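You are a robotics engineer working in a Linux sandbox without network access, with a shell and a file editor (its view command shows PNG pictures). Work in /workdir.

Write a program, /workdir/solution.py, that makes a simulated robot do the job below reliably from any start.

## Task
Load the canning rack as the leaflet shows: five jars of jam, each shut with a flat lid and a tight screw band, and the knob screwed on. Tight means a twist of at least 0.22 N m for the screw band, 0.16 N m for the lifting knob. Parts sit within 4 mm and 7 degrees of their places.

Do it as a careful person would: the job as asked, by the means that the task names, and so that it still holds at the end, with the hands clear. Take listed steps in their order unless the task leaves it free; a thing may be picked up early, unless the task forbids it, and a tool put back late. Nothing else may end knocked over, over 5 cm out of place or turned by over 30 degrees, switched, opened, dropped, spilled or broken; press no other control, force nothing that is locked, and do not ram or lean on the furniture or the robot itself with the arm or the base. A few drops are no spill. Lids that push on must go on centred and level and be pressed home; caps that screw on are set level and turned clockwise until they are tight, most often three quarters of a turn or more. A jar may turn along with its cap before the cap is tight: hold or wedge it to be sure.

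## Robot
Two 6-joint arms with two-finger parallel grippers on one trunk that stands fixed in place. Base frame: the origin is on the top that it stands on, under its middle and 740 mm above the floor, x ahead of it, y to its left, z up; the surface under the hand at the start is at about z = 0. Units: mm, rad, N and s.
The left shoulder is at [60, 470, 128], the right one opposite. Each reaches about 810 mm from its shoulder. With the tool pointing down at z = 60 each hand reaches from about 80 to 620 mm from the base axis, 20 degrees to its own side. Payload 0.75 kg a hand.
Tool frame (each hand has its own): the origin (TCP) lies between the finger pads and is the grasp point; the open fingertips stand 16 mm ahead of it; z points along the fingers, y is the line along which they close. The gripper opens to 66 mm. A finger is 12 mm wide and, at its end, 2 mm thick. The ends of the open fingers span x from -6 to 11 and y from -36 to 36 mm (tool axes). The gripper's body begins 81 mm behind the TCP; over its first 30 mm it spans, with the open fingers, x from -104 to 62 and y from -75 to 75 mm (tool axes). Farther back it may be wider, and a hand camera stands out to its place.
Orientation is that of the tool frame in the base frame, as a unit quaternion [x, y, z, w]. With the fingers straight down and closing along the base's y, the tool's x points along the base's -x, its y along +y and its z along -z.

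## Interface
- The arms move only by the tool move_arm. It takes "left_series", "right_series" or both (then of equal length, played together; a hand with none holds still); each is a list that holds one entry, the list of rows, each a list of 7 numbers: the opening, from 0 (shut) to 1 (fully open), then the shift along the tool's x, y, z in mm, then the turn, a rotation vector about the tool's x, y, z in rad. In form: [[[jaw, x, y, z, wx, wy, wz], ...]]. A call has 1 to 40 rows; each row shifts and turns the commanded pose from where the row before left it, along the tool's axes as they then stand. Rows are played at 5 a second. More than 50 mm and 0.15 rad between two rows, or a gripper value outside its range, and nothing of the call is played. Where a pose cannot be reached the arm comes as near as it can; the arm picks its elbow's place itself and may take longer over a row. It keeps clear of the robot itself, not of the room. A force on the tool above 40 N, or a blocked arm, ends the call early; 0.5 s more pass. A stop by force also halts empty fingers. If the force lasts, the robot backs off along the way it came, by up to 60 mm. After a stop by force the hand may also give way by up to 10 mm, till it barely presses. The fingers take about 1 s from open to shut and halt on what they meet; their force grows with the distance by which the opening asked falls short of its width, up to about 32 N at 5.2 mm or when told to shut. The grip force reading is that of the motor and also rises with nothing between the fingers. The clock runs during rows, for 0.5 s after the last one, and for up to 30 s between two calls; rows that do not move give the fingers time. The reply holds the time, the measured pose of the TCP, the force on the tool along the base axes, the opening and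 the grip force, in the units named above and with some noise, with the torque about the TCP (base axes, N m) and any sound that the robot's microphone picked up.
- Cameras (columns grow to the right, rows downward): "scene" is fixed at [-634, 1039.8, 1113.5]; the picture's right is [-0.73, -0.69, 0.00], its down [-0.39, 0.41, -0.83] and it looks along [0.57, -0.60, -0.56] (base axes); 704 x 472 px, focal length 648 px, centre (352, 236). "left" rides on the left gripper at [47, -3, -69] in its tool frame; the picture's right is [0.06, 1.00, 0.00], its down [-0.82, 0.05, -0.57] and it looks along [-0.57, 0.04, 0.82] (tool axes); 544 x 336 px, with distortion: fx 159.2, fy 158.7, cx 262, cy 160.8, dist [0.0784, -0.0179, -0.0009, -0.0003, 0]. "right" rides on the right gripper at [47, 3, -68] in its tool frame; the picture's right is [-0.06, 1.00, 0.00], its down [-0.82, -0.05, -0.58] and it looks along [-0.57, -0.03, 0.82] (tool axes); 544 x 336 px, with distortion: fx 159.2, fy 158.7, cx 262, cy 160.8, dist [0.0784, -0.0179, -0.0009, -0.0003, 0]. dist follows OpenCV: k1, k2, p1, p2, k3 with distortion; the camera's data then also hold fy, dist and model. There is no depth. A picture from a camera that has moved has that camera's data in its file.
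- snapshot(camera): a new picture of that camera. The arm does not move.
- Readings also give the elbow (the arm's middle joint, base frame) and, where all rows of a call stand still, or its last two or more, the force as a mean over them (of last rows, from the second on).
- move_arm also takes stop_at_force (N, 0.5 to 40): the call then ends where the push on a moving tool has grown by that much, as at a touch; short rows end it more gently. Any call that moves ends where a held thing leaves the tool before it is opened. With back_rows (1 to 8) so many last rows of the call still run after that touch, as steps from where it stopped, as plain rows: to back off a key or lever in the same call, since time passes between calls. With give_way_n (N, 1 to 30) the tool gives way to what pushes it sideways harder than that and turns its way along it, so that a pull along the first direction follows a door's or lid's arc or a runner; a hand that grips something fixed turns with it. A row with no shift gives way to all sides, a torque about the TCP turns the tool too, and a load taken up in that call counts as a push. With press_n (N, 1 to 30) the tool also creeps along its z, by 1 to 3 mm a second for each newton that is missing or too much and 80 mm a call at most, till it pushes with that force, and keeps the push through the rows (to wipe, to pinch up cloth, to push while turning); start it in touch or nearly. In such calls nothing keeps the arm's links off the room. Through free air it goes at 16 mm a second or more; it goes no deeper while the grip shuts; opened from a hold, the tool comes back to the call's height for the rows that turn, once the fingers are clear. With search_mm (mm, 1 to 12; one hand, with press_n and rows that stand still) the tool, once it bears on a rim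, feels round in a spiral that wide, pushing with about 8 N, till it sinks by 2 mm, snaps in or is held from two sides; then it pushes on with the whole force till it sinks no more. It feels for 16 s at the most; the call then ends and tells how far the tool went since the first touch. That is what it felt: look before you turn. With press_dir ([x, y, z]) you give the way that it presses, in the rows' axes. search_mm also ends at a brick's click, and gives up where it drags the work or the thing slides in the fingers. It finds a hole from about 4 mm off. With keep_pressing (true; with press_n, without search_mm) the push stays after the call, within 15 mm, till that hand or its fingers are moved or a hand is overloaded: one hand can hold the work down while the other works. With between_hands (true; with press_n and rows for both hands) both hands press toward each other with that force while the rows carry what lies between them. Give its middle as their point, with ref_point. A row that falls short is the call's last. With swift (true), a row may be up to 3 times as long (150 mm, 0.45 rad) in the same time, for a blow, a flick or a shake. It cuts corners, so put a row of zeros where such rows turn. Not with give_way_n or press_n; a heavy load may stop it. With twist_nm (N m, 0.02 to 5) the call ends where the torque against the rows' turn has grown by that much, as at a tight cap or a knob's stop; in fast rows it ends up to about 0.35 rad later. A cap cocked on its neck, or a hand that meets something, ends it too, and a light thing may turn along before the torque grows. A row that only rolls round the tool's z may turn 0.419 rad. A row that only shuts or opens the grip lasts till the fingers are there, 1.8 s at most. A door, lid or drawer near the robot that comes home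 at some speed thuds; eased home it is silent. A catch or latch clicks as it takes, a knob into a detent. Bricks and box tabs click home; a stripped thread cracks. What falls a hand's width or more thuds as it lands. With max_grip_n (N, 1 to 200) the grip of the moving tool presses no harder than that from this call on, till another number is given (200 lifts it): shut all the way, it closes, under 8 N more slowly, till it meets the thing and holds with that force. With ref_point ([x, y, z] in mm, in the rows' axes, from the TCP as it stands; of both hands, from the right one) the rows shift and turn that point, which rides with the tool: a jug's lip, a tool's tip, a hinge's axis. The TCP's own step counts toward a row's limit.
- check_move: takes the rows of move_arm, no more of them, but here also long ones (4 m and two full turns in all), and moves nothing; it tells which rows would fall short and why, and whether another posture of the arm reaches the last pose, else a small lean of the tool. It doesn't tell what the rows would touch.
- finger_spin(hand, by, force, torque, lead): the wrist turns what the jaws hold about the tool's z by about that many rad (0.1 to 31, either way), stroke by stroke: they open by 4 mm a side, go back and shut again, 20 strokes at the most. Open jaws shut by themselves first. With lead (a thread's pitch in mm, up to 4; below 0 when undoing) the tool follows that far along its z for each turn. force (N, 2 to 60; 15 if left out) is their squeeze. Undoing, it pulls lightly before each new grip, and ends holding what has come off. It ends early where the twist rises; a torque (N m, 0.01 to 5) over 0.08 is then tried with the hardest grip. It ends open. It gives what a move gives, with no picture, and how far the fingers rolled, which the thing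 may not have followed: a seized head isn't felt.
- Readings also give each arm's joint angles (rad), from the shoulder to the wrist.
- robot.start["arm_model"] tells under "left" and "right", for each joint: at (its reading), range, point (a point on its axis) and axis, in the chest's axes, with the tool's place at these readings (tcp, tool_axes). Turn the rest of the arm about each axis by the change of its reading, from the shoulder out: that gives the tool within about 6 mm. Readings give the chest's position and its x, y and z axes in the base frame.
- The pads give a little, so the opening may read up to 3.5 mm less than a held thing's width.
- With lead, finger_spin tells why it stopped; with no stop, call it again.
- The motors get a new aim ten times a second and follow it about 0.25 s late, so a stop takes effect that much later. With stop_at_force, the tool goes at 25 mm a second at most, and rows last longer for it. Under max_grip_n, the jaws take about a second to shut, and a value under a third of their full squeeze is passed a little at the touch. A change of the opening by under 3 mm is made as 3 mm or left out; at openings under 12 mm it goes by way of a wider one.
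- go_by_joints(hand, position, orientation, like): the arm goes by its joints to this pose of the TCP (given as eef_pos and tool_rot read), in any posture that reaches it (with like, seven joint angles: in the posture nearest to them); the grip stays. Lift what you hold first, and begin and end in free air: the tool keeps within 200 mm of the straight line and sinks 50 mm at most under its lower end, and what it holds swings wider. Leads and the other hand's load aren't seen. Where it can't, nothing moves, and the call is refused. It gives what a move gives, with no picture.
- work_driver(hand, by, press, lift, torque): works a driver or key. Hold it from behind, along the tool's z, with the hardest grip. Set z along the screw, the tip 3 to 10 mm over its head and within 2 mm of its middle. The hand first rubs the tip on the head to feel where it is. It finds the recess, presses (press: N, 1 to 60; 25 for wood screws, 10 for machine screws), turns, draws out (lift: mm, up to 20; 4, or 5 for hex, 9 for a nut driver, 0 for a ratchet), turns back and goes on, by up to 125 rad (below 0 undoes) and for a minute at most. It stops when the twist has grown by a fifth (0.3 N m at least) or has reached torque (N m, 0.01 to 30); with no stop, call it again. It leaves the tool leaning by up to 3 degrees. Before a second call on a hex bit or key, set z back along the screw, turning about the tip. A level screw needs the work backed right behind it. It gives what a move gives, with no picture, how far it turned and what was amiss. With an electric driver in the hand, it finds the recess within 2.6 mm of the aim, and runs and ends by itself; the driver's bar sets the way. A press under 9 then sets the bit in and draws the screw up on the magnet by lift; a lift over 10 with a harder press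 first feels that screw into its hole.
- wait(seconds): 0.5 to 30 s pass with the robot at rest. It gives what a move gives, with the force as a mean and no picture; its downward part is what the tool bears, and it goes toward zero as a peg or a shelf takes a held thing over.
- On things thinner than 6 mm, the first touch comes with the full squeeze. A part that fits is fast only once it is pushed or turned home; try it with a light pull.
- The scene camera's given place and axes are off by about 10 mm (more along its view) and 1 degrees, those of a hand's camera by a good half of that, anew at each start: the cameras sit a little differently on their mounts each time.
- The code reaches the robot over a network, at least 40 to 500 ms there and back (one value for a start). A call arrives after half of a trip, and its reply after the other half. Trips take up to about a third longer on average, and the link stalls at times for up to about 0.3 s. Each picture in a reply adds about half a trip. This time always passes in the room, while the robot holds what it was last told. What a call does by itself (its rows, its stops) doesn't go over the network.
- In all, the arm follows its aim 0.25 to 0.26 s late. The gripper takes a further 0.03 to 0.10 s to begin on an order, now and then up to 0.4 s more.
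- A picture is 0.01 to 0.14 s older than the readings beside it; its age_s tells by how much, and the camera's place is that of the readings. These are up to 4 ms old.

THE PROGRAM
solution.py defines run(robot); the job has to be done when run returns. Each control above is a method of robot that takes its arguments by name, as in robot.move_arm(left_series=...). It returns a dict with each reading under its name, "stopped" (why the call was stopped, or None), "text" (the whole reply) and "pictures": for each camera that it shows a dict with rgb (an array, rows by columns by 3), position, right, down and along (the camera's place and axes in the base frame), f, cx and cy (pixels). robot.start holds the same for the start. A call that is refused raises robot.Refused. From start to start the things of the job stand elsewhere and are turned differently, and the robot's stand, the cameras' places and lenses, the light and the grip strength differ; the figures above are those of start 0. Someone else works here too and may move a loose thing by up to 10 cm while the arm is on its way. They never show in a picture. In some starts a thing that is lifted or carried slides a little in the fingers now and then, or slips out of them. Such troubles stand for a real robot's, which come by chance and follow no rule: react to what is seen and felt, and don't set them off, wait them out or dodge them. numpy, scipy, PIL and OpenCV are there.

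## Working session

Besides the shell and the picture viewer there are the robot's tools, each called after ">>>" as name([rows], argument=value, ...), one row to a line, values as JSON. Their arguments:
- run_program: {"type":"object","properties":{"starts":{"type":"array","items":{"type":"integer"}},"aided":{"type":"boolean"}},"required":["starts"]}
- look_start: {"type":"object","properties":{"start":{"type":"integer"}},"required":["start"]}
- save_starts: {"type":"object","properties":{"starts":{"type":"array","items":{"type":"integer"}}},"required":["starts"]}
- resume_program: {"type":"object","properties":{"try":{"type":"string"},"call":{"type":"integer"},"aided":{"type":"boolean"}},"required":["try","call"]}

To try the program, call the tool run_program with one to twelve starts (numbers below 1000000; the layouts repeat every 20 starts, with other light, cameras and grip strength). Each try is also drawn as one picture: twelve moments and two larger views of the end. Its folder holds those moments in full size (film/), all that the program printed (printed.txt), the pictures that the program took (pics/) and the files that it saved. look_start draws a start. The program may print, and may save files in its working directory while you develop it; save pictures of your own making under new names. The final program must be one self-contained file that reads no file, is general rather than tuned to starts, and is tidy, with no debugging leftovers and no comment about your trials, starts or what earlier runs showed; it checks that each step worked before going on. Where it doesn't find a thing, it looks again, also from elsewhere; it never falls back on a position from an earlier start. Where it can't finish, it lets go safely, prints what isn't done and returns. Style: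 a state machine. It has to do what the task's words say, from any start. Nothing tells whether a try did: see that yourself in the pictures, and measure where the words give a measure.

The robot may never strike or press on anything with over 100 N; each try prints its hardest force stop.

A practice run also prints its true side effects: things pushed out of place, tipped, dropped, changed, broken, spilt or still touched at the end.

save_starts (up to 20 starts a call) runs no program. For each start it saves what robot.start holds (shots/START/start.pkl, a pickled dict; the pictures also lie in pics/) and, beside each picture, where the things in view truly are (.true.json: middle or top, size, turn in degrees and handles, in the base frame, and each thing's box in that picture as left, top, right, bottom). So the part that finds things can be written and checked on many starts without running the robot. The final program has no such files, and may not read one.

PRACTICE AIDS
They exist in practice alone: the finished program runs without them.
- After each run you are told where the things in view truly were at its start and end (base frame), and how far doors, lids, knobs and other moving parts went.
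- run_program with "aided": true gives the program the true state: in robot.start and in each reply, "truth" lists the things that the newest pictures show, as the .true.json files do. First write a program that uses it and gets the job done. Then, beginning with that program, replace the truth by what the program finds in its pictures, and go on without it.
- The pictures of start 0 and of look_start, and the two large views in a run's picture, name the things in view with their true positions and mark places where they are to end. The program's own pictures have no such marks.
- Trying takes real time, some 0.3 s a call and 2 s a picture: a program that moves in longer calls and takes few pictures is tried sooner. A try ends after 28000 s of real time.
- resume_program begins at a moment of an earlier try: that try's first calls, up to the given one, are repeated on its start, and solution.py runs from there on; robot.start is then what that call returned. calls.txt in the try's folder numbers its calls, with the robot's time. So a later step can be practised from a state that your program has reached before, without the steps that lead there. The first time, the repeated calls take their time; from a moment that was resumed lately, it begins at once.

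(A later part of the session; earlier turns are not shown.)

View /workdir/runs/065_start330/film.png

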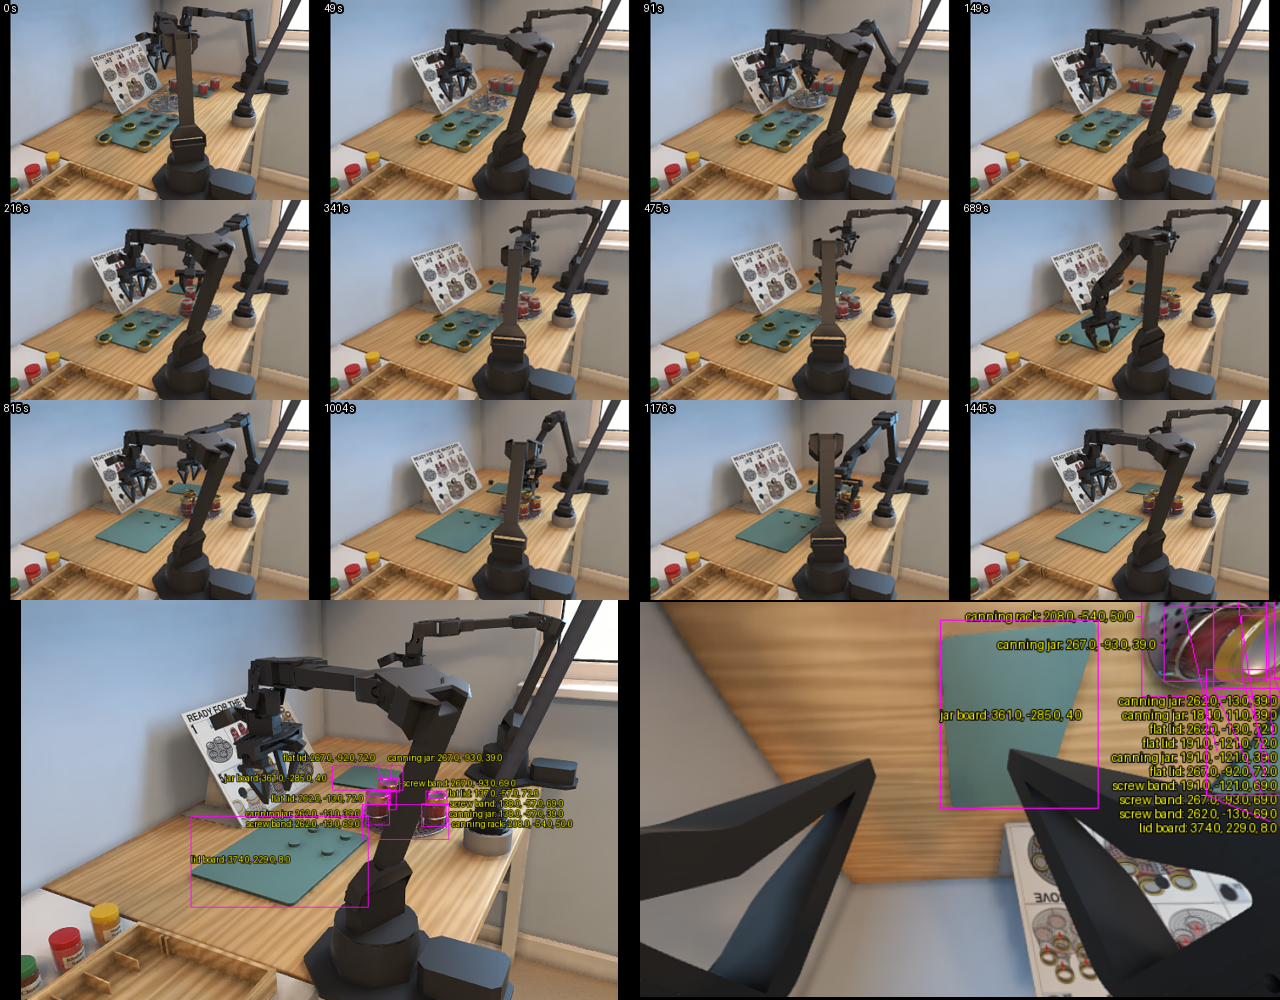

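```bash
cd /workdir; ls runs | tail -15; ls runs/065_start330; ls runs/065_start330/pics | tail -12; tail -30 runs/065_start330/printed.txt; cat /tmp/mont.py; cmp solution.py dev/final_065.py && echo same
```

```text
062_start290
063_start290
064_start290
065_start320
065_start321
065_start322
065_start323
065_start324
065_start325
065_start326
065_start327
065_start328
065_start329
065_start330
065_start331
calls.txt
film
film.png
pics
printed.txt
solution.py
767_right.json
767_right.png
769_right.json
769_right.png
773_right.json
773_right.png
782_right.json
782_right.png
785_right.json
785_right.png
797_right.json
797_right.png
examine_knob: the knob isn't where it was seen
Done: five jars are shut tight in the rack, and the knob is screwed on.
import sys,cv2,glob,numpy as np
d=sys.argv[1]; cols=int(sys.argv[2]); sc=float(sys.argv[3]); ims=[]
for n in sys.argv[4:]:
    f=[g for g in glob.glob(f'{d}/pics/{int(n):03d}_*.png')][0]
    im=cv2.imread(f); im=(255*(im/255)**.75).astype(np.uint8)[:250,110:434]
    im=cv2.resize(im,None,fx=sc,fy=sc,interpolation=cv2.INTER_CUBIC); cv2.putText(im,f.split('/')[-1][:-4],(3,14),0,.5,(0,255,255),1); ims.append(im)
while len(ims)%cols: ims.append(ims[0]*0)
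cv2.imwrite('v/a.png',np.vstack([np.hstack(ims[i:i+cols]) for i in range(0,len(ims),cols)]))
same
```

```bash
cd /workdir; wc -l solution.py dev/p*.py
```

```text
  2200 solution.py
   110 dev/p1_base.py
   242 dev/p2_arm.py
   299 dev/p3_view.py
   301 dev/p4_things.py
   239 dev/p5_hand.py
  1044 dev/p6_job.py
     7 dev/pics.py
    13 dev/probe.py
  4455 total
```

```bash
cd /workdir; ls runs/065_start330/film; python3 - <<'E'
import cv2,glob,numpy as np
ims=[]
for s in range(320,332):
    fs=sorted(glob.glob(f'runs/065_start{s}/pics/*.png'))
    print(s,[f.split('/')[-1] for f in fs[-4:]])
    im=cv2.imread(fs[-1]); im=(255*(im/255)**.75).astype(np.uint8)[:260,92:432]
    im=cv2.resize(im,None,fx=1.3,fy=1.3,interpolation=cv2.INTER_CUBIC)
    cv2.putText(im,f"{s} {fs[-1].split('/')[-1][:-4]}",(3,14),0,.5,(0,255,255),1); ims.append(im)
cv2.imwrite('v/a.png',np.vstack([np.hstack(ims[i:i+4]) for i in range(0,12,4)]))
E
```

```text
00_0s.png
01_49s.png
02_91s.png
03_149s.png
04_216s.png
05_341s.png
06_475s.png
07_689s.png
08_815s.png
09_1004s.png
10_1176s.png
11_1445s.png
320 ['822_right.png', '831_right.png', '833_right.png', '841_right.png']
321 ['778_right.png', '784_right.png', '787_right.png', '796_right.png']
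322 ['747_right.png', '756_right.png', '759_right.png', '771_right.png']
323 ['918_right.png', '924_right.png', '926_right.png', '936_right.png']
324 ['849_right.png', '859_right.png', '861_right.png', '872_right.png']
325 ['743_right.png', '751_right.png', '754_right.png', '765_right.png']
326 ['805_right.png', '814_right.png', '817_right.png', '828_right.png']
327 ['649_right.png', '652_right.png', '654_right.png', '656_right.png']
328 ['782_right.png', '791_right.png', '793_right.png', '804_right.png']
329 ['733_right.png', '741_right.png', '744_right.png', '753_right.png']
330 ['773_right.png', '782_right.png', '785_right.png', '797_right.png']
331 ['801_right.png', '809_right.png', '812_right.png', '821_right.png']
```

View /workdir/v/a.png

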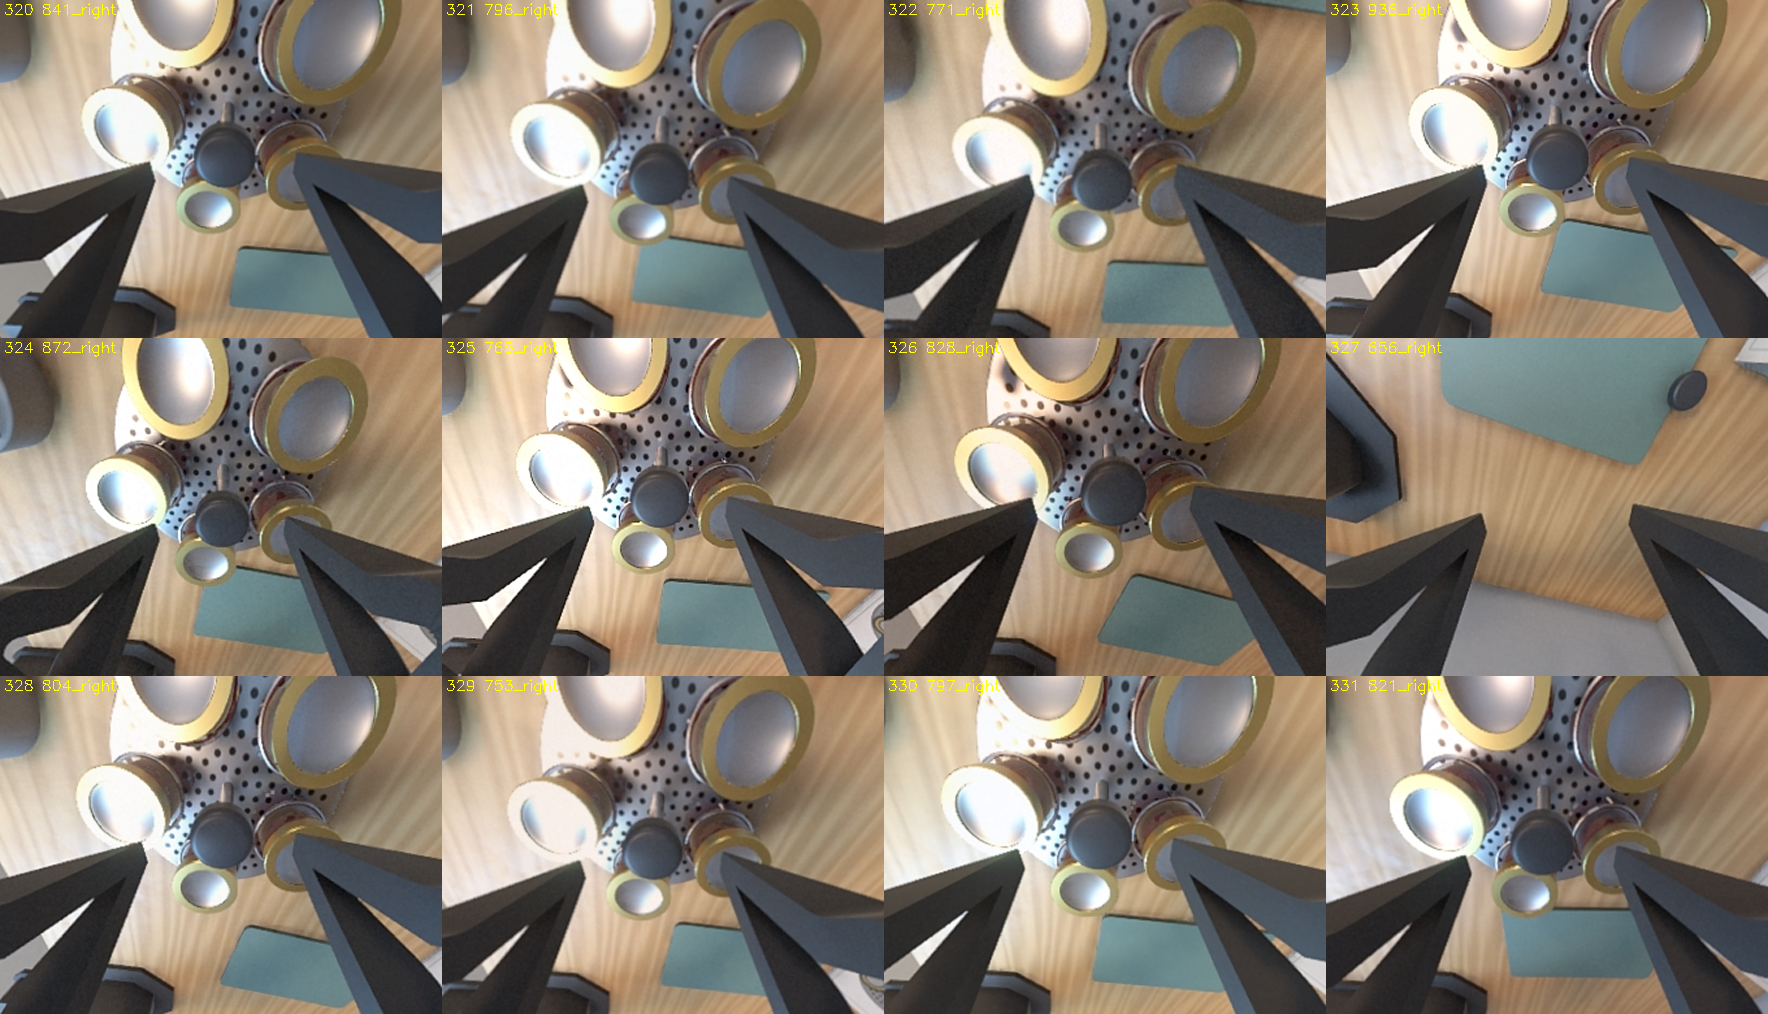

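```bash
cd /workdir; sed -n 1,520p dev/p6_job.py
```

```text
# ---------------------------------------------------------------- the job

SLOT_RADIUS, RING_TOP, POST_TOP, POST_WIDTH = 70.0, 31.0, 100.0, 11.0
THREAD_LEAD, BAND_TRAVEL = 4.0, 5.0
KNOB_LEAD, KNOB_THREAD = 1.25, 12 * np.pi  # its sinking in one turn, and the turn that takes it down the post
BAND_TWIST, KNOB_TWIST = 0.52, 0.3  # N m as read, well over what the job asks, since the readings hold friction
TIP = np.array([2.6, 0.0, 16.0])
CLEAR, TRUNK_ROOM = 145.0, 195.0
EASY_REACH = 562.0  # from shoulder to wrist; in a straighter arm the joints' friction reads as a large force
MOST_TRIES = 10
EMPTY, JARRED, LIDDED, STARTED, SEATED, TIGHT = range(6)

# Its arm; how far below its top the fingertips go; the grip in N; how far its top rests above the rim
# (or the post's tip) that takes it. Counted from that rest: the height for a last look, the height from
# which it goes straight down, and how far past its rest the hand aims.
Handling = namedtuple("Handling", "side depth grip rest hover entry beyond")
HANDLING = {JAR: Handling("right", 30.0, 200, 0.0, 50.0, 25.0, 2.0), LID: Handling("left", 4.5, 12, 2.5, 30.0, 9.0, -2.2),
            BAND: Handling("left", 11.0, 200, 9.5, 32.0, 9.0, 1.5), KNOB: Handling("right", 15.0, 200, 23.5, 50.0, 3.0, 2.0)}
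STRETCH = {"left": ((70, 20), (640, 580)), "right": ((40, -540), (640, -60))}
OUTLOOKS = {"left": [(230, 150, 0), (370, 170, 0), (370, 330, 0), (230, 330, 0), (380, 450, 0), (240, 240, -1.5), (300, 400, 1.4)],
            "right": [(180, -250, 0), (340, -280, 0), (420, -330, 0), (260, -400, 0), (330, -180, 0), (200, -280, 1.8), (340, -380, -1.2)]}
# From where a hand looks at the rack: its turn from the arm's bearing, its distance, its height and its lean.
SIGHTS = [(0, 130, 230, 0.15), (0.7, 70, 170, 0.3), (-0.7, 70, 170, 0.3), (0, 30, 200, 0.4), (0, 150, 150, 0),
          (0.4, 110, 240, 0.2), (-0.4, 110, 240, 0.2), (0, 80, 200, 0.2), (-0.3, 110, 160, 0.2)]
PARK = {"left": (290, 370, 215), "right": (290, -370, 215)}
WORK_SPOT, FRONT_RING = np.array([208.0, -36.0]), -0.41
MEETING, MEETING_ROLLS = np.array([340.0, 20.0, 200.0]), {"left": np.pi / 2, "right": np.pi}  # with these the fingers cross
NUDGES = [(0, 0), (0, 0), (1.5, 0), (-1.5, 0), (0, 1.5), (0, -1.5)]


def holding_jar(jar, way):
    """The tool's pose that pinches a jar's body, coming in low from the side that way points to."""
    return reaching(hand_axes(way + np.pi, np.pi / 2 - 0.42), [2.6, 0, 11], [*jar[:2, 3], 44])


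def turning_band(jar, way):
    """The tool's pose that pinches a jar's band, leaning away from the hand that holds the jar."""
    return reaching(hand_axes(way + 0.08, 0.47), [2.6, 0, 13], [*jar[:2, 3], 69])


class Slot:
    """A wire ring of the rack, or its post: how far it is loaded and screwed, and where each arm has seen its rim."""

    def __init__(self, place):
        self.place, self.stage, self.rims = place, EMPTY, {}
        self.shifts, self.turned, self.borne = 0, 0.0, 0.0


class Job:
    """The state machine: each state is a method that returns the next one."""

    def __init__(self, robot):
        self.hands = {side: Hand(robot, side) for side in ("left", "right")}
        self.left, self.right = self.hands.values()
        self.slots = [Slot(SLOT_RADIUS * level(np.pi / 2 + i * 2 * np.pi / 5) + JAR.top * UP) for i in range(5)]
        self.post = Slot(POST_TOP * UP)
        self.loose = {kind: [] for kind in HANDLING}
        self.taken = {kind: [] for kind in HANDLING}
        self.fallen, self.mishaps = [], []
        self.rack = self.berth = self.kind = self.slot = self.thing = self.fall = None
        self.hand, self.resume = self.right, self.fit_cameras
        self.tries, self.stuck = Counter(), 0

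    @property
    def troubles(self):
        return Trouble, self.left.robot.Refused, ValueError

    # ---- where things are

    @property
    def seat(self):
        """The pose that the thing of the present step is to have."""
        return raised(self.rim(self.slot, self.hand), HANDLING[self.kind].rest)

    @property
    def rack_is_empty(self):
        return all(slot.stage == EMPTY for slot in self.slots)

    def other(self, hand):
        return self.left if hand is self.right else self.right

    def rim(self, slot, hand):
        """The pose of the rim of the slot's jar, or of the post's tip, as this hand knows it."""
        return slot.rims.get(hand.side, slot.rims.get("right", frame(origin=apply(self.rack, slot.place))))

    def note(self, kind, view, *guesses):
        """Updates the list of loose things of a kind from a view of the hand's side of the table and round the guesses."""
        corners = np.array([*STRETCH[self.hand.side], *(g[:2, 3] + by for g in guesses for by in (-70, 70))])
        margin = np.array([0, 60 * bool(self.mishaps)])  # what was dropped may have rolled
        low, high = corners.min(0) - margin, corners.max(0) + margin
        found, inner = find_things(kind, view, low, high, *guesses), PLATE_RADIUS
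        if kind in UPTURNED and self.mishaps:
            inner -= 20  # it may lie on the edge of the rack's plate
            seals = find_things(SEAL, view, low, high, *guesses) if kind is LID else []
            found = seals + [f for f in found if all(apart(f[0], seal) > 20 for seal, _ in seals)]
        found = [f for f in found if apart(f[0], self.rack) > inner]
        for pose, quality in found:
            quality -= np.linalg.norm(view.eye - pose[:3, 3]) / 1500
            near = [t for t in self.loose[kind] if apart(t[0], pose) < 0.8 * kind.width]
            if all(quality > q for _, q in near):
                self.forget(kind, pose)
                self.loose[kind].append((pose, quality))
        if kind is JAR and self.mishaps:
            fallen = find_fallen_jars(self.without_jars(view), low - [60, 0], high + [60, 0])
            self.fallen = fallen + [old for old in self.fallen if all(np.linalg.norm(old - new) > 45 for new in fallen)]
        return [pose for pose, _ in found]

    def without_jars(self, view):
        """The view without the jars that are known to stand on the table or in the rack."""
        view = copy(view)
        for top in [pose for pose, _ in self.loose[JAR]] + [self.rim(s, self.right) for s in self.slots if s.stage > EMPTY]:
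            view.hide(top, JAR.width / 2 + 1, JAR.height)
        return view

    def glimpses(self):
        """The places near the rack where the knob may be, but hasn't been seen from close by."""
        return [pose for pose, quality in self.loose[KNOB] if quality < 1 and apart(pose, self.rack) < 280]

    def forget(self, kind, pose):
        self.loose[kind] = [t for t in self.loose[kind] if apart(t[0], pose) >= 0.8 * kind.width]

    def see_rack(self, view):
        """The rack's pose in a view, or None. It takes more holes to bear out a move than a rack at rest."""
        best, most = None, 0.0
        for guess in [self.rack, *likely_racks(view, self.rack[:2, 3])]:
            rack, count = track_rack(view, guess, (4, 4, 1.5, 0.006, 0.006, 0.03))
            move, spots = self.rack_move(rack), len(dark_spots(view, (-65, -65), (65, 65), rack))
            score = count * np.interp(move, (5, 30), (1, 0.8))
            if score > most and count >= (max(10, 0.35 * spots) if move < 6 else max(25, 0.45 * spots)):
                best, most = rack, score
        print('    rack', round(most), None if best is None else difference(best, self.rack))  #dbg
        return best

    def rack_move(self, rack):
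        """How far the rack's rings have gone if it has this pose."""
        return max(np.linalg.norm(apply(rack, s.place) - apply(self.rack, s.place)) for s in self.slots)

    def follow_rack(self, view, exact):
        """Takes over where a view shows the rack: exactly, or only if it was moved. Tells whether it shows."""
        rack = self.see_rack(view)
        if rack is None:
            return False
        rack = frame(rot(UP * heading_of(rack[:3, 0])), rack[:3, 3] * [1, 1, 0])
        moved = self.rack_move(rack) > 6
        if moved:
            print('    RACK MOVED', difference(rack, self.rack))  #dbg
            for slot in self.slots:
                slot.rims = {side: rack @ inv(self.rack) @ rim for side, rim in slot.rims.items()}
        if moved or exact:
            self.rack = rack
        return True

    def watch_rack(self, view):
        """An empty rack that is seen off the place that it was brought to has to be fetched again."""
        if self.rack_is_empty:
            self.follow_rack(view, False)
            if self.rack_move(self.berth) > 20:
                self.resume = self.fetch_rack
                raise Trouble("the rack was moved")

    def jar_shows(self, hand, view):
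        """Tells whether a view shows one of the rack's jars where it is known to be."""
        for slot in self.slots:
            if slot.stage > EMPTY:
                kind = (JAR, LID, BAND)[min(slot.stage, STARTED) - 1]
                top = raised(self.rim(slot, hand), HANDLING[kind].rest - BAND_TRAVEL * (slot.stage > STARTED))
                seen, quality = fit_thing(kind, [view], top, [1.5, 1.5, 1, 0.01, 0.01])
                if quality > 0.6 and apart(seen, top) < 3.5:
                    return True
        return False

    # ---- how the hands get there

    def obstacles(self):
        """What stands on the table: (x, y, radius, top) each."""
        things = [(self.rim(self.post, self.right), 6, 0) if self.post.stage == EMPTY else (self.rim(self.post, self.right), 16, 22)]
        things += [(self.rim(s, self.right), 33, RING_TOP - JAR.top) for s in self.slots]
        things += [(self.rim(s, self.right), 29, 9.5 if s.stage == STARTED else 4.5) for s in self.slots if s.stage > EMPTY]
        things += [(p, kind.width / 2, 2) for kind, loose in self.loose.items() for p, _ in loose]
        things += [(frame(origin=middle), 42, 38) for middle in self.fallen]
        things += [(p, 16, -3) for p in self.taken[LID]]  # the stands of the lids
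        return np.array([(*p[:2, 3], radius, p[2, 3] + more) for p, radius, more in things])

    def carry(self, hand, pose, hover):
        """Carries what the hand holds to this far above a pose. It clears any jar unless the places of all are known."""
        sure, floor = [t for t in self.loose[JAR] if t[1] > 0.5], JAR.top
        if len(sure) + len(self.fallen) + sum(s.stage > EMPTY for s in self.slots) + (hand.kind is JAR) >= len(self.slots):
            self.loose[JAR], floor = sure, RING_TOP if self.rack_is_empty else BAND.top
        hand.carry(hand.above(pose, pose[2, 3] + hover), self.obstacles(), floor)

    def clearance(self, pose, width, own):
        """How far the gripper at this pose keeps from all but the thing at own."""
        posts = [(0, 0, 52, 70), (0, 0, 40, 900), (*self.rack[:2, 3], PLATE_RADIUS + 3, PLATE_TOP - 3)]
        posts += [(*hand.shoulder[:2], 100, 195) for hand in self.hands.values()]
        posts += [post for post in self.obstacles() if np.linalg.norm(post[:2] - own[:2, 3]) > 25]
        points, posts = apply(pose, gripper_points(width)), np.array(posts)
        gaps = np.maximum(np.linalg.norm(points[:, None, :2] - posts[:, :2], axis=2) - posts[:, 2], points[:, 2:] - posts[:, 3])
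        behind = max(own[0, 3] + 45, 405) + 0.4 * points[:, 2] - points[:, 0]  # the leaflet leans behind the things
        body = points[(points - pose[:3, 3]) @ pose[:3, 2] < -50]
        return min(gaps.min(), behind.min(), body[:, 2].min() - MAT_TOP)

    def mishaps_at(self, pose):
        return sum(apart(pose, p) < 15 and np.linalg.norm(difference(pose, p)[3:]) < 0.25 for p in self.mishaps)

    def best_heading(self, hand, pose_at, own, least=60.0):
        """The heading near the arm's own bearing at which the tool's pose is best reached and clear, or None; and its cost."""
        bearing, best = hand.bearing(own[:3, 3]), None
        lift = max(25.0, HANDLING[self.kind].depth + 8) * (own[:3, 2] if own[2, 2] > 0.85 else UP)
        for turn in sorted(np.arange(-3.0, 3.01, 0.2), key=abs):
            if 3 * abs(turn) >= least:
                break
            pose = pose_at(bearing + turn)
            cost = 3 * abs(turn) + 0.5 * max(0.0, np.linalg.norm(hand.wrist(raised(pose, 25))) - EASY_REACH)
            cost += 10 * self.mishaps_at(pose)
            lifted = hand.posture(shifted(pose, lift)) if cost < least else None
            if lifted is not None and hand.posture(pose) is not None:
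                gap = self.clearance(pose, FULL_OPENING, own)
                cost += 2 * max(0.0, 12 - gap) + 0.4 * max(0.0, hand.elbow_out(lifted) + 15 - ELBOW_ROOM)
                if gap > 0 and cost < least:
                    best, least = bearing + turn, cost
        return best, least

    def best_lean(self, hand, kind, *tops):
        """The lean with which the hand best takes or sets a thing at all these poses, and its heading at the first."""
        best, least = None, 100.0
        for lean in (0.0,) if kind is KNOB else sorted(np.arange(-0.56, 0.57, 0.08).round(2), key=abs):
            cost, headings = 15 * abs(lean), []
            for top in tops:
                heading, more = self.best_heading(hand, lambda a: self.grasp(kind, top, a, lean), top, least - cost)
                cost, headings = cost + more, headings + [heading]
            if None not in headings:
                best, least = (lean, headings[0]), cost
        if best is None:
            raise Trouble(f"the {hand.side} arm can't reach the {kind.name} at {np.round(tops[0][:3, 3])}")
        return best

    def free_sweep(self, hand, own, longest):
        """The first heading and the angle of the longest clockwise stroke that the upright hand can make there."""
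        headings = hand.bearing(own[:3, 3]) + np.arange(2.8, -2.81, -0.2)
        poses = [frame(hand_axes(a), own[:3, 3]) for a in headings]
        free = [hand.posture(pose) is not None and self.clearance(pose, FULL_OPENING, own) > 5 for pose in poses]
        strokes = [(i, n) for n in range(round(longest / 0.2), 4, -1) for i in sorted(range(len(free) - n), key=lambda i: abs(i + n / 2 - 14))
                   if all(free[i:i + n + 1])]
        if not strokes:
            raise Trouble(f"the {hand.side} hand has no room to turn at {np.round(own[:2, 3])}")
        return headings[strokes[0][0]], 0.2 * strokes[0][1]

    def best_hands(self, jar):
        """The hand that holds a jar and the side that it comes from, with the most room for both hands."""
        outward, options = heading_of(jar[:3, 3] - self.rack[:3, 3]), []
        for holder, sign in ((self.left, 1), (self.right, -1)):
            for way in sign * np.arange(0.4, 2.7, 0.1):
                if abs(wrap(way - outward)) > 1.0:
                    continue
                hold, turn, turner = holding_jar(jar, way), turning_band(jar, way), self.other(holder)
                back = shifted(hold, 25 * level(way))
                postures = [holder.posture(pose, -1) for pose in (hold, back, raised(back, 110))]
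                if any(q is None or q[4] > -0.2 for q in postures) or any(turner.posture(raised(turn, up)) is None for up in (0, 65)):
                    continue
                gaps = [self.clearance(pose, FULL_OPENING, jar) for pose in (hold, back, turn)]
                options.append((np.minimum(gaps, 18).min() + 0.05 * np.minimum(gaps, 25).sum() - 3 * abs(abs(way) - 1.5), holder.side, way))
        if not options or max(options)[0] < -1:
            raise Trouble("the hands have no room at a jar")
        print('    hands', max(options))  #dbg
        return self.hands[max(options)[1]], max(options)[2]

    @staticmethod
    def grasp(kind, thing, heading, lean):
        """The tool's pose that takes the thing."""
        axes = swing(UP, thing[:3, 2]) @ hand_axes(heading, lean)
        return reaching(axes, TIP * [0.3, 1, 1] if kind is KNOB else TIP, thing[:3, 3] - HANDLING[kind].depth * thing[:3, 2])

    @staticmethod
    def setting(hand, seat, heading):
        """The tool's pose that puts what it holds at the seat."""
        axes = hand_axes(heading)
        return reaching(swing(axes @ hand.held[:3, 2], seat[:3, 2]) @ axes, hand.held[:3, 3], seat[:3, 3])

    def park(self, hand):
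        pose = frame(hand_axes(0), PARK[hand.side])
        if hand.q[4] < 0:
            hand.swing_to(hand.posture(pose))
        elif apart(hand.pose, pose) > 20:
            hand.fly(pose, CLEAR)

    def withdraw(self, hand):
        """Opens the hand and takes it out, back along its fingers and then up."""
        if hand.pose[2, 3] < CLEAR - 12:
            hand.let_go()
            if hand.q[4] < 0:
                back = shifted(hand.pose, -25 * unit(hand.pose[:3, 2] * [1, 1, 0]))
                hand.move(back, raised(back, 155 - back[2, 3]))
            else:
                hand.move(hand.eased(shifted(hand.pose, -22 * hand.pose[:3, 2])), hand.above(hand.pose, CLEAR), step=[12, 30])

    def views_of(self, hand, top, lean, heading):
        """Views of a place in the rack: from where the hand is if that is above it, and then from several sides."""
        if apart(hand.pose, top) < 25 and hand.pose[2, 3] < top[2, 3] + 85:
            yield hand.look()
        for turn, height in ((0, 45), (0.5, 60), (-0.5, 60)):
            pose = hand.within_reach(frame(hand_axes(heading + turn, lean), top[:3, 3] + height * UP))
            if pose is not None and self.clearance(pose, FULL_OPENING, top) > 3:
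                hand.fly(pose, CLEAR)
                yield hand.look()

    def look_at(self, hand, kind, top, lean, heading, spread):
        """Measures a thing in the rack from above; None if it doesn't show."""
        for view in self.views_of(hand, top, lean, heading):
            seen, quality = fit_thing(kind, [view], top, spread)
            print('    look', kind.name, seen[:3, 3].round(1), difference(seen, top)[:5], '%.2f %.2f' % (quality, face_share(kind, view, seen)))  #dbg
            if is_there(kind, view, seen, quality):
                return seen
            self.follow_rack(view, False)
        return None

    def set_down(self, hand, seat, heading, entry, beyond):
        """Lowers what the hand holds toward the seat; gives how far it is off."""
        foot = apply(hand.held, -hand.kind.height * UP)
        left = hand.lower(self.setting(hand, seat, heading), foot, entry, beyond)
        if not hand.holds():
            raise Trouble(f"the {hand.kind.name} slipped out of the fingers")
        return left

    @staticmethod
    def thread_takes(hand, sweep):
        """Turns the knob onto the post and tries it with a light pull; if it comes off, the hand turns back."""
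        was = hand.pose  #dbg
        start = hand.q[5]
        turned = hand.play(hand.bear(4) + hand.roll(sweep))
        low = hand.pose[2, 3]
        hand.play(hand.bear(-6) + hand.still(2))
        print('    thread', low - was[2, 3], hand.pose[:3, 3] - was[:3, 3], hand.twist, hand.width)  #dbg
        if not hand.holds():
            raise Trouble("the knob slipped out of the fingers")
        if hand.pose[2, 3] - low < 2.5 and (turned or abs(hand.q[5] - start) > sweep / 2):
            return True
        hand.play(hand.roll(hand.roll_sign * (start - hand.q[5])))
        return False

    # ---- states: getting ready

    def fit_cameras(self):
        """Finds where each camera sits on its hand, and its colour cast."""
        for hand in (self.right, self.left):
            views = [hand.look()]
            for width in (40, 20, 55, 30):
                hand.set_jaw(width)
                views.append(hand.look())
                mount = find_mount(views[-3:], hand.nominal) if len(views) >= 3 else None
                if mount is not None:
                    break
            hand.set_jaw(FULL_OPENING)
            if mount is None:
                raise Trouble(f"the {hand.side} camera doesn't show its fingers")
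            hand.mount, hand.cast = mount, views[0].wood_cast()
        self.resume = self.fit_arms
        return self.resume

    def fit_arms(self):
        """Calibrates the arms, by looking at the rack from several sides with each hand.

        The right hand looks before and after the left one, so that it shows if the rack was moved in between.
        """
        hands, sightings, aim = [self.left, self.right], [], np.array([330.0, -40, 0])
        sights = {hand: iter(SIGHTS) for hand in hands}
        for hand, least, enough in ((self.right, 1, 1), (self.left, 3, 5), (self.right, 2, 4)):
            self.park(self.other(hand))
            count = 0
            for turn, back, height, lean in sights[hand]:
                heading = hand.bearing(aim) + turn
                spot = aim - back * level(heading)
                spot *= max(1.0, TRUNK_ROOM / np.linalg.norm(spot))
                pose = hand.within_reach(frame(hand_axes(heading, lean), spot + height * UP))
                if pose is None:
                    continue
                hand.fly(pose, CLEAR)
                view = hand.look()
                rack = search_rack(view, (120, -220), (540, 140))
                if rack is not None and track_rack(view, rack)[1] >= 70:
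                    sightings.append((hand, hand.q.copy(), inv(view.tool) @ rack))
                    aim, count = rack[:3, 3] * [1, 1, 0], count + 1
                if count == enough:
                    break
            if count < least:
                raise Trouble(f"the {hand.side} hand doesn't see the rack")
        self.rack, agree = calibrate_arms(hands, sightings)
        print("    offsets", np.degrees([self.left.offsets, self.right.offsets]).ravel(), len(sightings), self.rack[:3, 3])  #dbg
        if not agree[0] or agree.sum() < max(6, len(sightings) - 1):
            for hand in hands:
                hand.calibrate(0 * ERROR_SPREAD)
            raise Trouble("the sightings of the rack don't agree")
        self.resume = self.fetch_rack
        return self.resume

    def rack_spot(self, views):
        """The bare place on the table that lies nearest to where both arms work best."""
        bare = False
        for view in views:
            wood, seen, points = view.plan(view.colours["wood"], (40, -260), (540, 180), 0.0, 2.0)
            bare = bare | (seen & (wood > 0.5))
        bare |= np.linalg.norm(points[..., :2] - self.rack[:2, 3], axis=2) < PLATE_RADIUS + 6
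        bare = ndimage.binary_closing(np.pad(bare, 2, "edge"), iterations=2)[2:-2, 2:-2]
        room = 2.0 * ndimage.distance_transform_edt(np.pad(bare, 1))[1:-1, 1:-1]
        off = np.linalg.norm((points[..., :2] - WORK_SPOT) * [1.5, 1], axis=2)
        cost = off + 1.5 * np.maximum(114 - room, 0) + 30 * np.maximum(PLATE_RADIUS + 4 - room, 0)
        best = np.unravel_index(np.argmin(cost), cost.shape)
        print("    spot", points[best], room[best])  #dbg
        if room[best] < PLATE_RADIUS or off[best] > 70:
            raise Trouble("there is no bare place for the rack")
        return points[best]

    def fetch_rack(self):
        """Carries the empty rack by its post to where both arms reach all of it."""
        hand, views = self.right, []
        for x, y, heading in ((200, -40, 1.3), (200, -160, 0.9), (190, -100, 0)):
            hand.fly(frame(hand_axes(heading), (x, y, 250)), CLEAR)
            views.append(hand.look())
            self.note(JAR, views[-1])
        self.follow_rack(views[-1], True)
        spot = self.rack_spot(views)
        heading = hand.bearing(self.rack[:3, 3])

        def hold(lean):
            return reaching(hand_axes(heading, lean), TIP, apply(self.rack, 62 * UP))

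        lean = next((v for v in (0, 0.1, 0.2, 0.3, 0.4) if np.linalg.norm(hand.wrist(raised(hold(v), 40))) < EASY_REACH), 0.5)
        hand.jaw = 45 / FULL_OPENING
        hand.fly(hand.above(shifted(hold(lean), -25 * level(heading)), CLEAR), CLEAR)
        before = self.rack
        if not self.follow_rack(hand.look(), True) or apart(self.rack, before) > 15:
            raise Trouble("the rack isn't where it was")
        hand.move(raised(hold(lean), 25), hold(lean), step=20)
        hand.settle_at(hold(lean), within=1.2)
        hand.grip(POST_WIDTH)
        taken = hand.pose
        turn = min((wrap(FRONT_RING - heading_of(self.rack[:3, :3] @ s.place)) for s in self.slots), key=abs)
        goal = nudged(self.rack, np.r_[spot - self.rack[:3, 3], 0, 0, turn])
        put = goal @ inv(self.rack) @ taken
        hand.settle_at(raised(taken, 22), within=4)
        hand.move(raised(put, 22), step=15)
        hand.settle_at(raised(put, 10), within=2)
        hand.move(raised(put, -1), step=4, free=False)
        print('    down', difference(hand.pose, put), turn)  #dbg
        self.rack = hand.pose @ inv(taken) @ self.rack
        self.withdraw(hand)
        hand.move(shifted(hand.pose, -40 * level(heading) + 25 * UP))
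        if not self.follow_rack(hand.look(), True) or np.linalg.norm(difference(self.rack, goal) * [1, 1, 0, 0, 0, 100]) > 12:
            raise Trouble("the rack isn't where it was to go")
        self.berth, self.resume = self.rack, self.plan
        return self.resume

    # ---- states: loading

    def plan(self):
        """Picks the next step, in the leaflet's order."""
        self.resume = self.plan
        stage = min(slot.stage for slot in self.slots)
        self.loose.update({kind: [] for kind in (JAR, LID, BAND)[:stage]})
        self.fallen = [] if stage > EMPTY else self.fallen
        self.kind = KNOB if stage == TIGHT else (JAR, LID, BAND)[min(stage, LIDDED)]
        self.hand = self.hands[HANDLING[self.kind].side]
        if stage == SEATED and self.glimpses():
            return self.review
        if stage == TIGHT:
            self.slot = self.post
            if self.post.stage > EMPTY:
                return self.finish if self.post.stage == TIGHT else self.screw_knob
        else:
            shoulder = self.hand.shoulder
            self.slot = max((s for s in self.slots if s.stage == stage), key=lambda s: np.linalg.norm(apply(self.rack, s.place) - shoulder))
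            if stage >= STARTED:
                return self.run_down if stage == STARTED else self.tighten
        self.park(self.other(self.hand))
        if self.kind is LID and "left" not in self.slot.rims:
            return self.sight_rims
        return self.find if self.fall is None else self.seek

    def sight_rims(self):
        """Measures the rims of the open jars with the hand that will shut them. A jar whose rim doesn't show is checked anew."""
        hand = self.left
        for slot in self.slots:
            if "left" not in slot.rims:
                guess = self.rim(slot, hand)
                seen = self.look_at(hand, JAR, guess, *self.best_lean(hand, LID, guess), [2.5, 2.5, 1.5, 0.01, 0.01])
                if seen is None:
                    self.hand, self.kind, self.slot, slot.stage = self.right, JAR, slot, EMPTY
                    return self.inspect
                slot.rims["left"] = upright(seen)
        return self.plan

    def find(self):
        """Finds a loose thing of the kind and looks at it from above. What the left hand doesn't find, the right one looks for."""
        kind, hand = self.kind, self.hand
        hand.jaw = 1.0
        outlooks, tried = list(OUTLOOKS[hand.side]), []
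        for _ in range(25):
            if kind is JAR and self.fallen:
                return self.examine_jar
            guesses = [t for t in self.loose[kind] if sum(apart(t[0], pose) < 20 for pose in tried) < 2]
            if not guesses:
                if not outlooks:
                    break
                x, y, heading = outlooks.pop(0)
                hand.fly(frame(hand_axes(heading), (x, y, 230)), CLEAR)
                view = hand.look()
                for other in HANDLING:
                    if other is kind or HANDLING[other].side == hand.side:
                        self.note(other, view)
                continue
            guess = max(guesses, key=lambda t: (t[1] >= 1, min(t[1], 0.7) - apart(t[0], self.rack) / 3000))[0]
            self.forget(kind, guess)
            tried.append(guess)
            try:
                lean, heading = self.best_lean(hand, kind, guess, self.seat)
            except Trouble:
                continue
            print('    guess', guess[:3, 3], guess[:3, 2], lean, heading)  #dbg
            for turn in (0, 0.8):
                hand.fly(hand.above(frame(hand_axes(heading + turn, lean), guess[:3, 3]), max(CLEAR, guess[2, 3] + 95)), CLEAR)
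```

```bash
cd /workdir; cat runs/065_start327/printed.txt; echo ------; cat runs/065_start323/printed.txt; echo; sed -n 300,380p runs/065_start327/calls.txt | cut -c1-220
```

```text
centre_lid: the right arm stopped on its way: stopped in row 4 (right hand): the held thing left the tool; the commanded pose is now the measured one
inspect: the lid doesn't show in its place
find: no loose lid is to be seen within reach
find: no loose lid is to be seen within reach
find: no loose lid is to be seen within reach
find: no loose lid is to be seen within reach
find: no loose lid is to be seen within reach
Not done: 1 of the 5 lids aren't on.
Not done: 5 of the 5 bands aren't on.
Not done: 5 of the 5 bands aren't tight.
Not done: the knob isn't screwed tight.
------
pick: the rack was moved
place: the band doesn't go over the lid
centre_lid: the right arm stopped on its way: stopped in row 4 (right hand): the held thing left the tool; the commanded pose is now the measured one
Done: five jars are shut tight in the rack, and the knob is screwed on.

300 491.4 s move_arm
301 492.7 s move_arm
302 494.0 s move_arm
303 495.7 s move_arm
304 495.9 s snapshot
305 497.5 s move_arm
306 499.0 s move_arm
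307 500.3 s move_arm
308 501.5 s move_arm
309 502.9 s move_arm
310 504.3 s move_arm
311 505.6 s move_arm
312 507.4 s move_arm
313 507.5 s snapshot
314 509.1 s move_arm
315 510.6 s move_arm
316 511.9 s move_arm
317 513.2 s move_arm
318 514.5 s move_arm
319 516.0 s move_arm
320 517.3 s move_arm
321 519.2 s move_arm
322 521.1 s move_arm
323 521.3 s snapshot
324 525.7 s move_arm
325 530.0 s move_arm
326 531.3 s move_arm
327 531.5 s snapshot
328 535.5 s move_arm
329 537.0 s move_arm
330 538.3 s move_arm
331 539.6 s move_arm
332 540.9 s move_arm
333 542.2 s move_arm
334 548.4 s move_arm
335 550.9 s move_arm
336 552.5 s move_arm
337 553.9 s move_arm
338 555.4 s move_arm
339 556.7 s move_arm
340 558.0 s move_arm
341 559.3 s move_arm
342 564.4 s move_arm
343 566.5 s move_arm
344 567.9 s move_arm
345 569.4 s move_arm
346 570.7 s move_arm
347 572.0 s move_arm
348 573.3 s move_arm
349 576.0 s move_arm
350 577.3 s move_arm
351 579.0 s move_arm
352 579.8 s move_arm
353 580.7 s move_arm
354 583.2 s move_arm
355 584.9 s move_arm
356 590.8 s move_arm
357 595.2 s move_arm
358 596.4 s move_arm
359 596.6 s snapshot
360 597.8 s move_arm
361 600.5 s move_arm
362 601.8 s move_arm
363 602.0 s snapshot
364 606.5 s move_arm
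365 607.7 s move_arm
366 607.9 s snapshot
367 608.9 s move_arm
368 609.8 s move_arm
369 610.1 s snapshot
370 614.6 s move_arm
371 614.8 s snapshot
372 620.6 s move_arm
373 620.7 s snapshot
374 625.0 s move_arm
375 625.2 s snapshot
376 627.5 s move_arm
377 627.6 s snapshot
378 629.5 s move_arm
379 630.8 s move_arm
380 632.0 s move_arm
```

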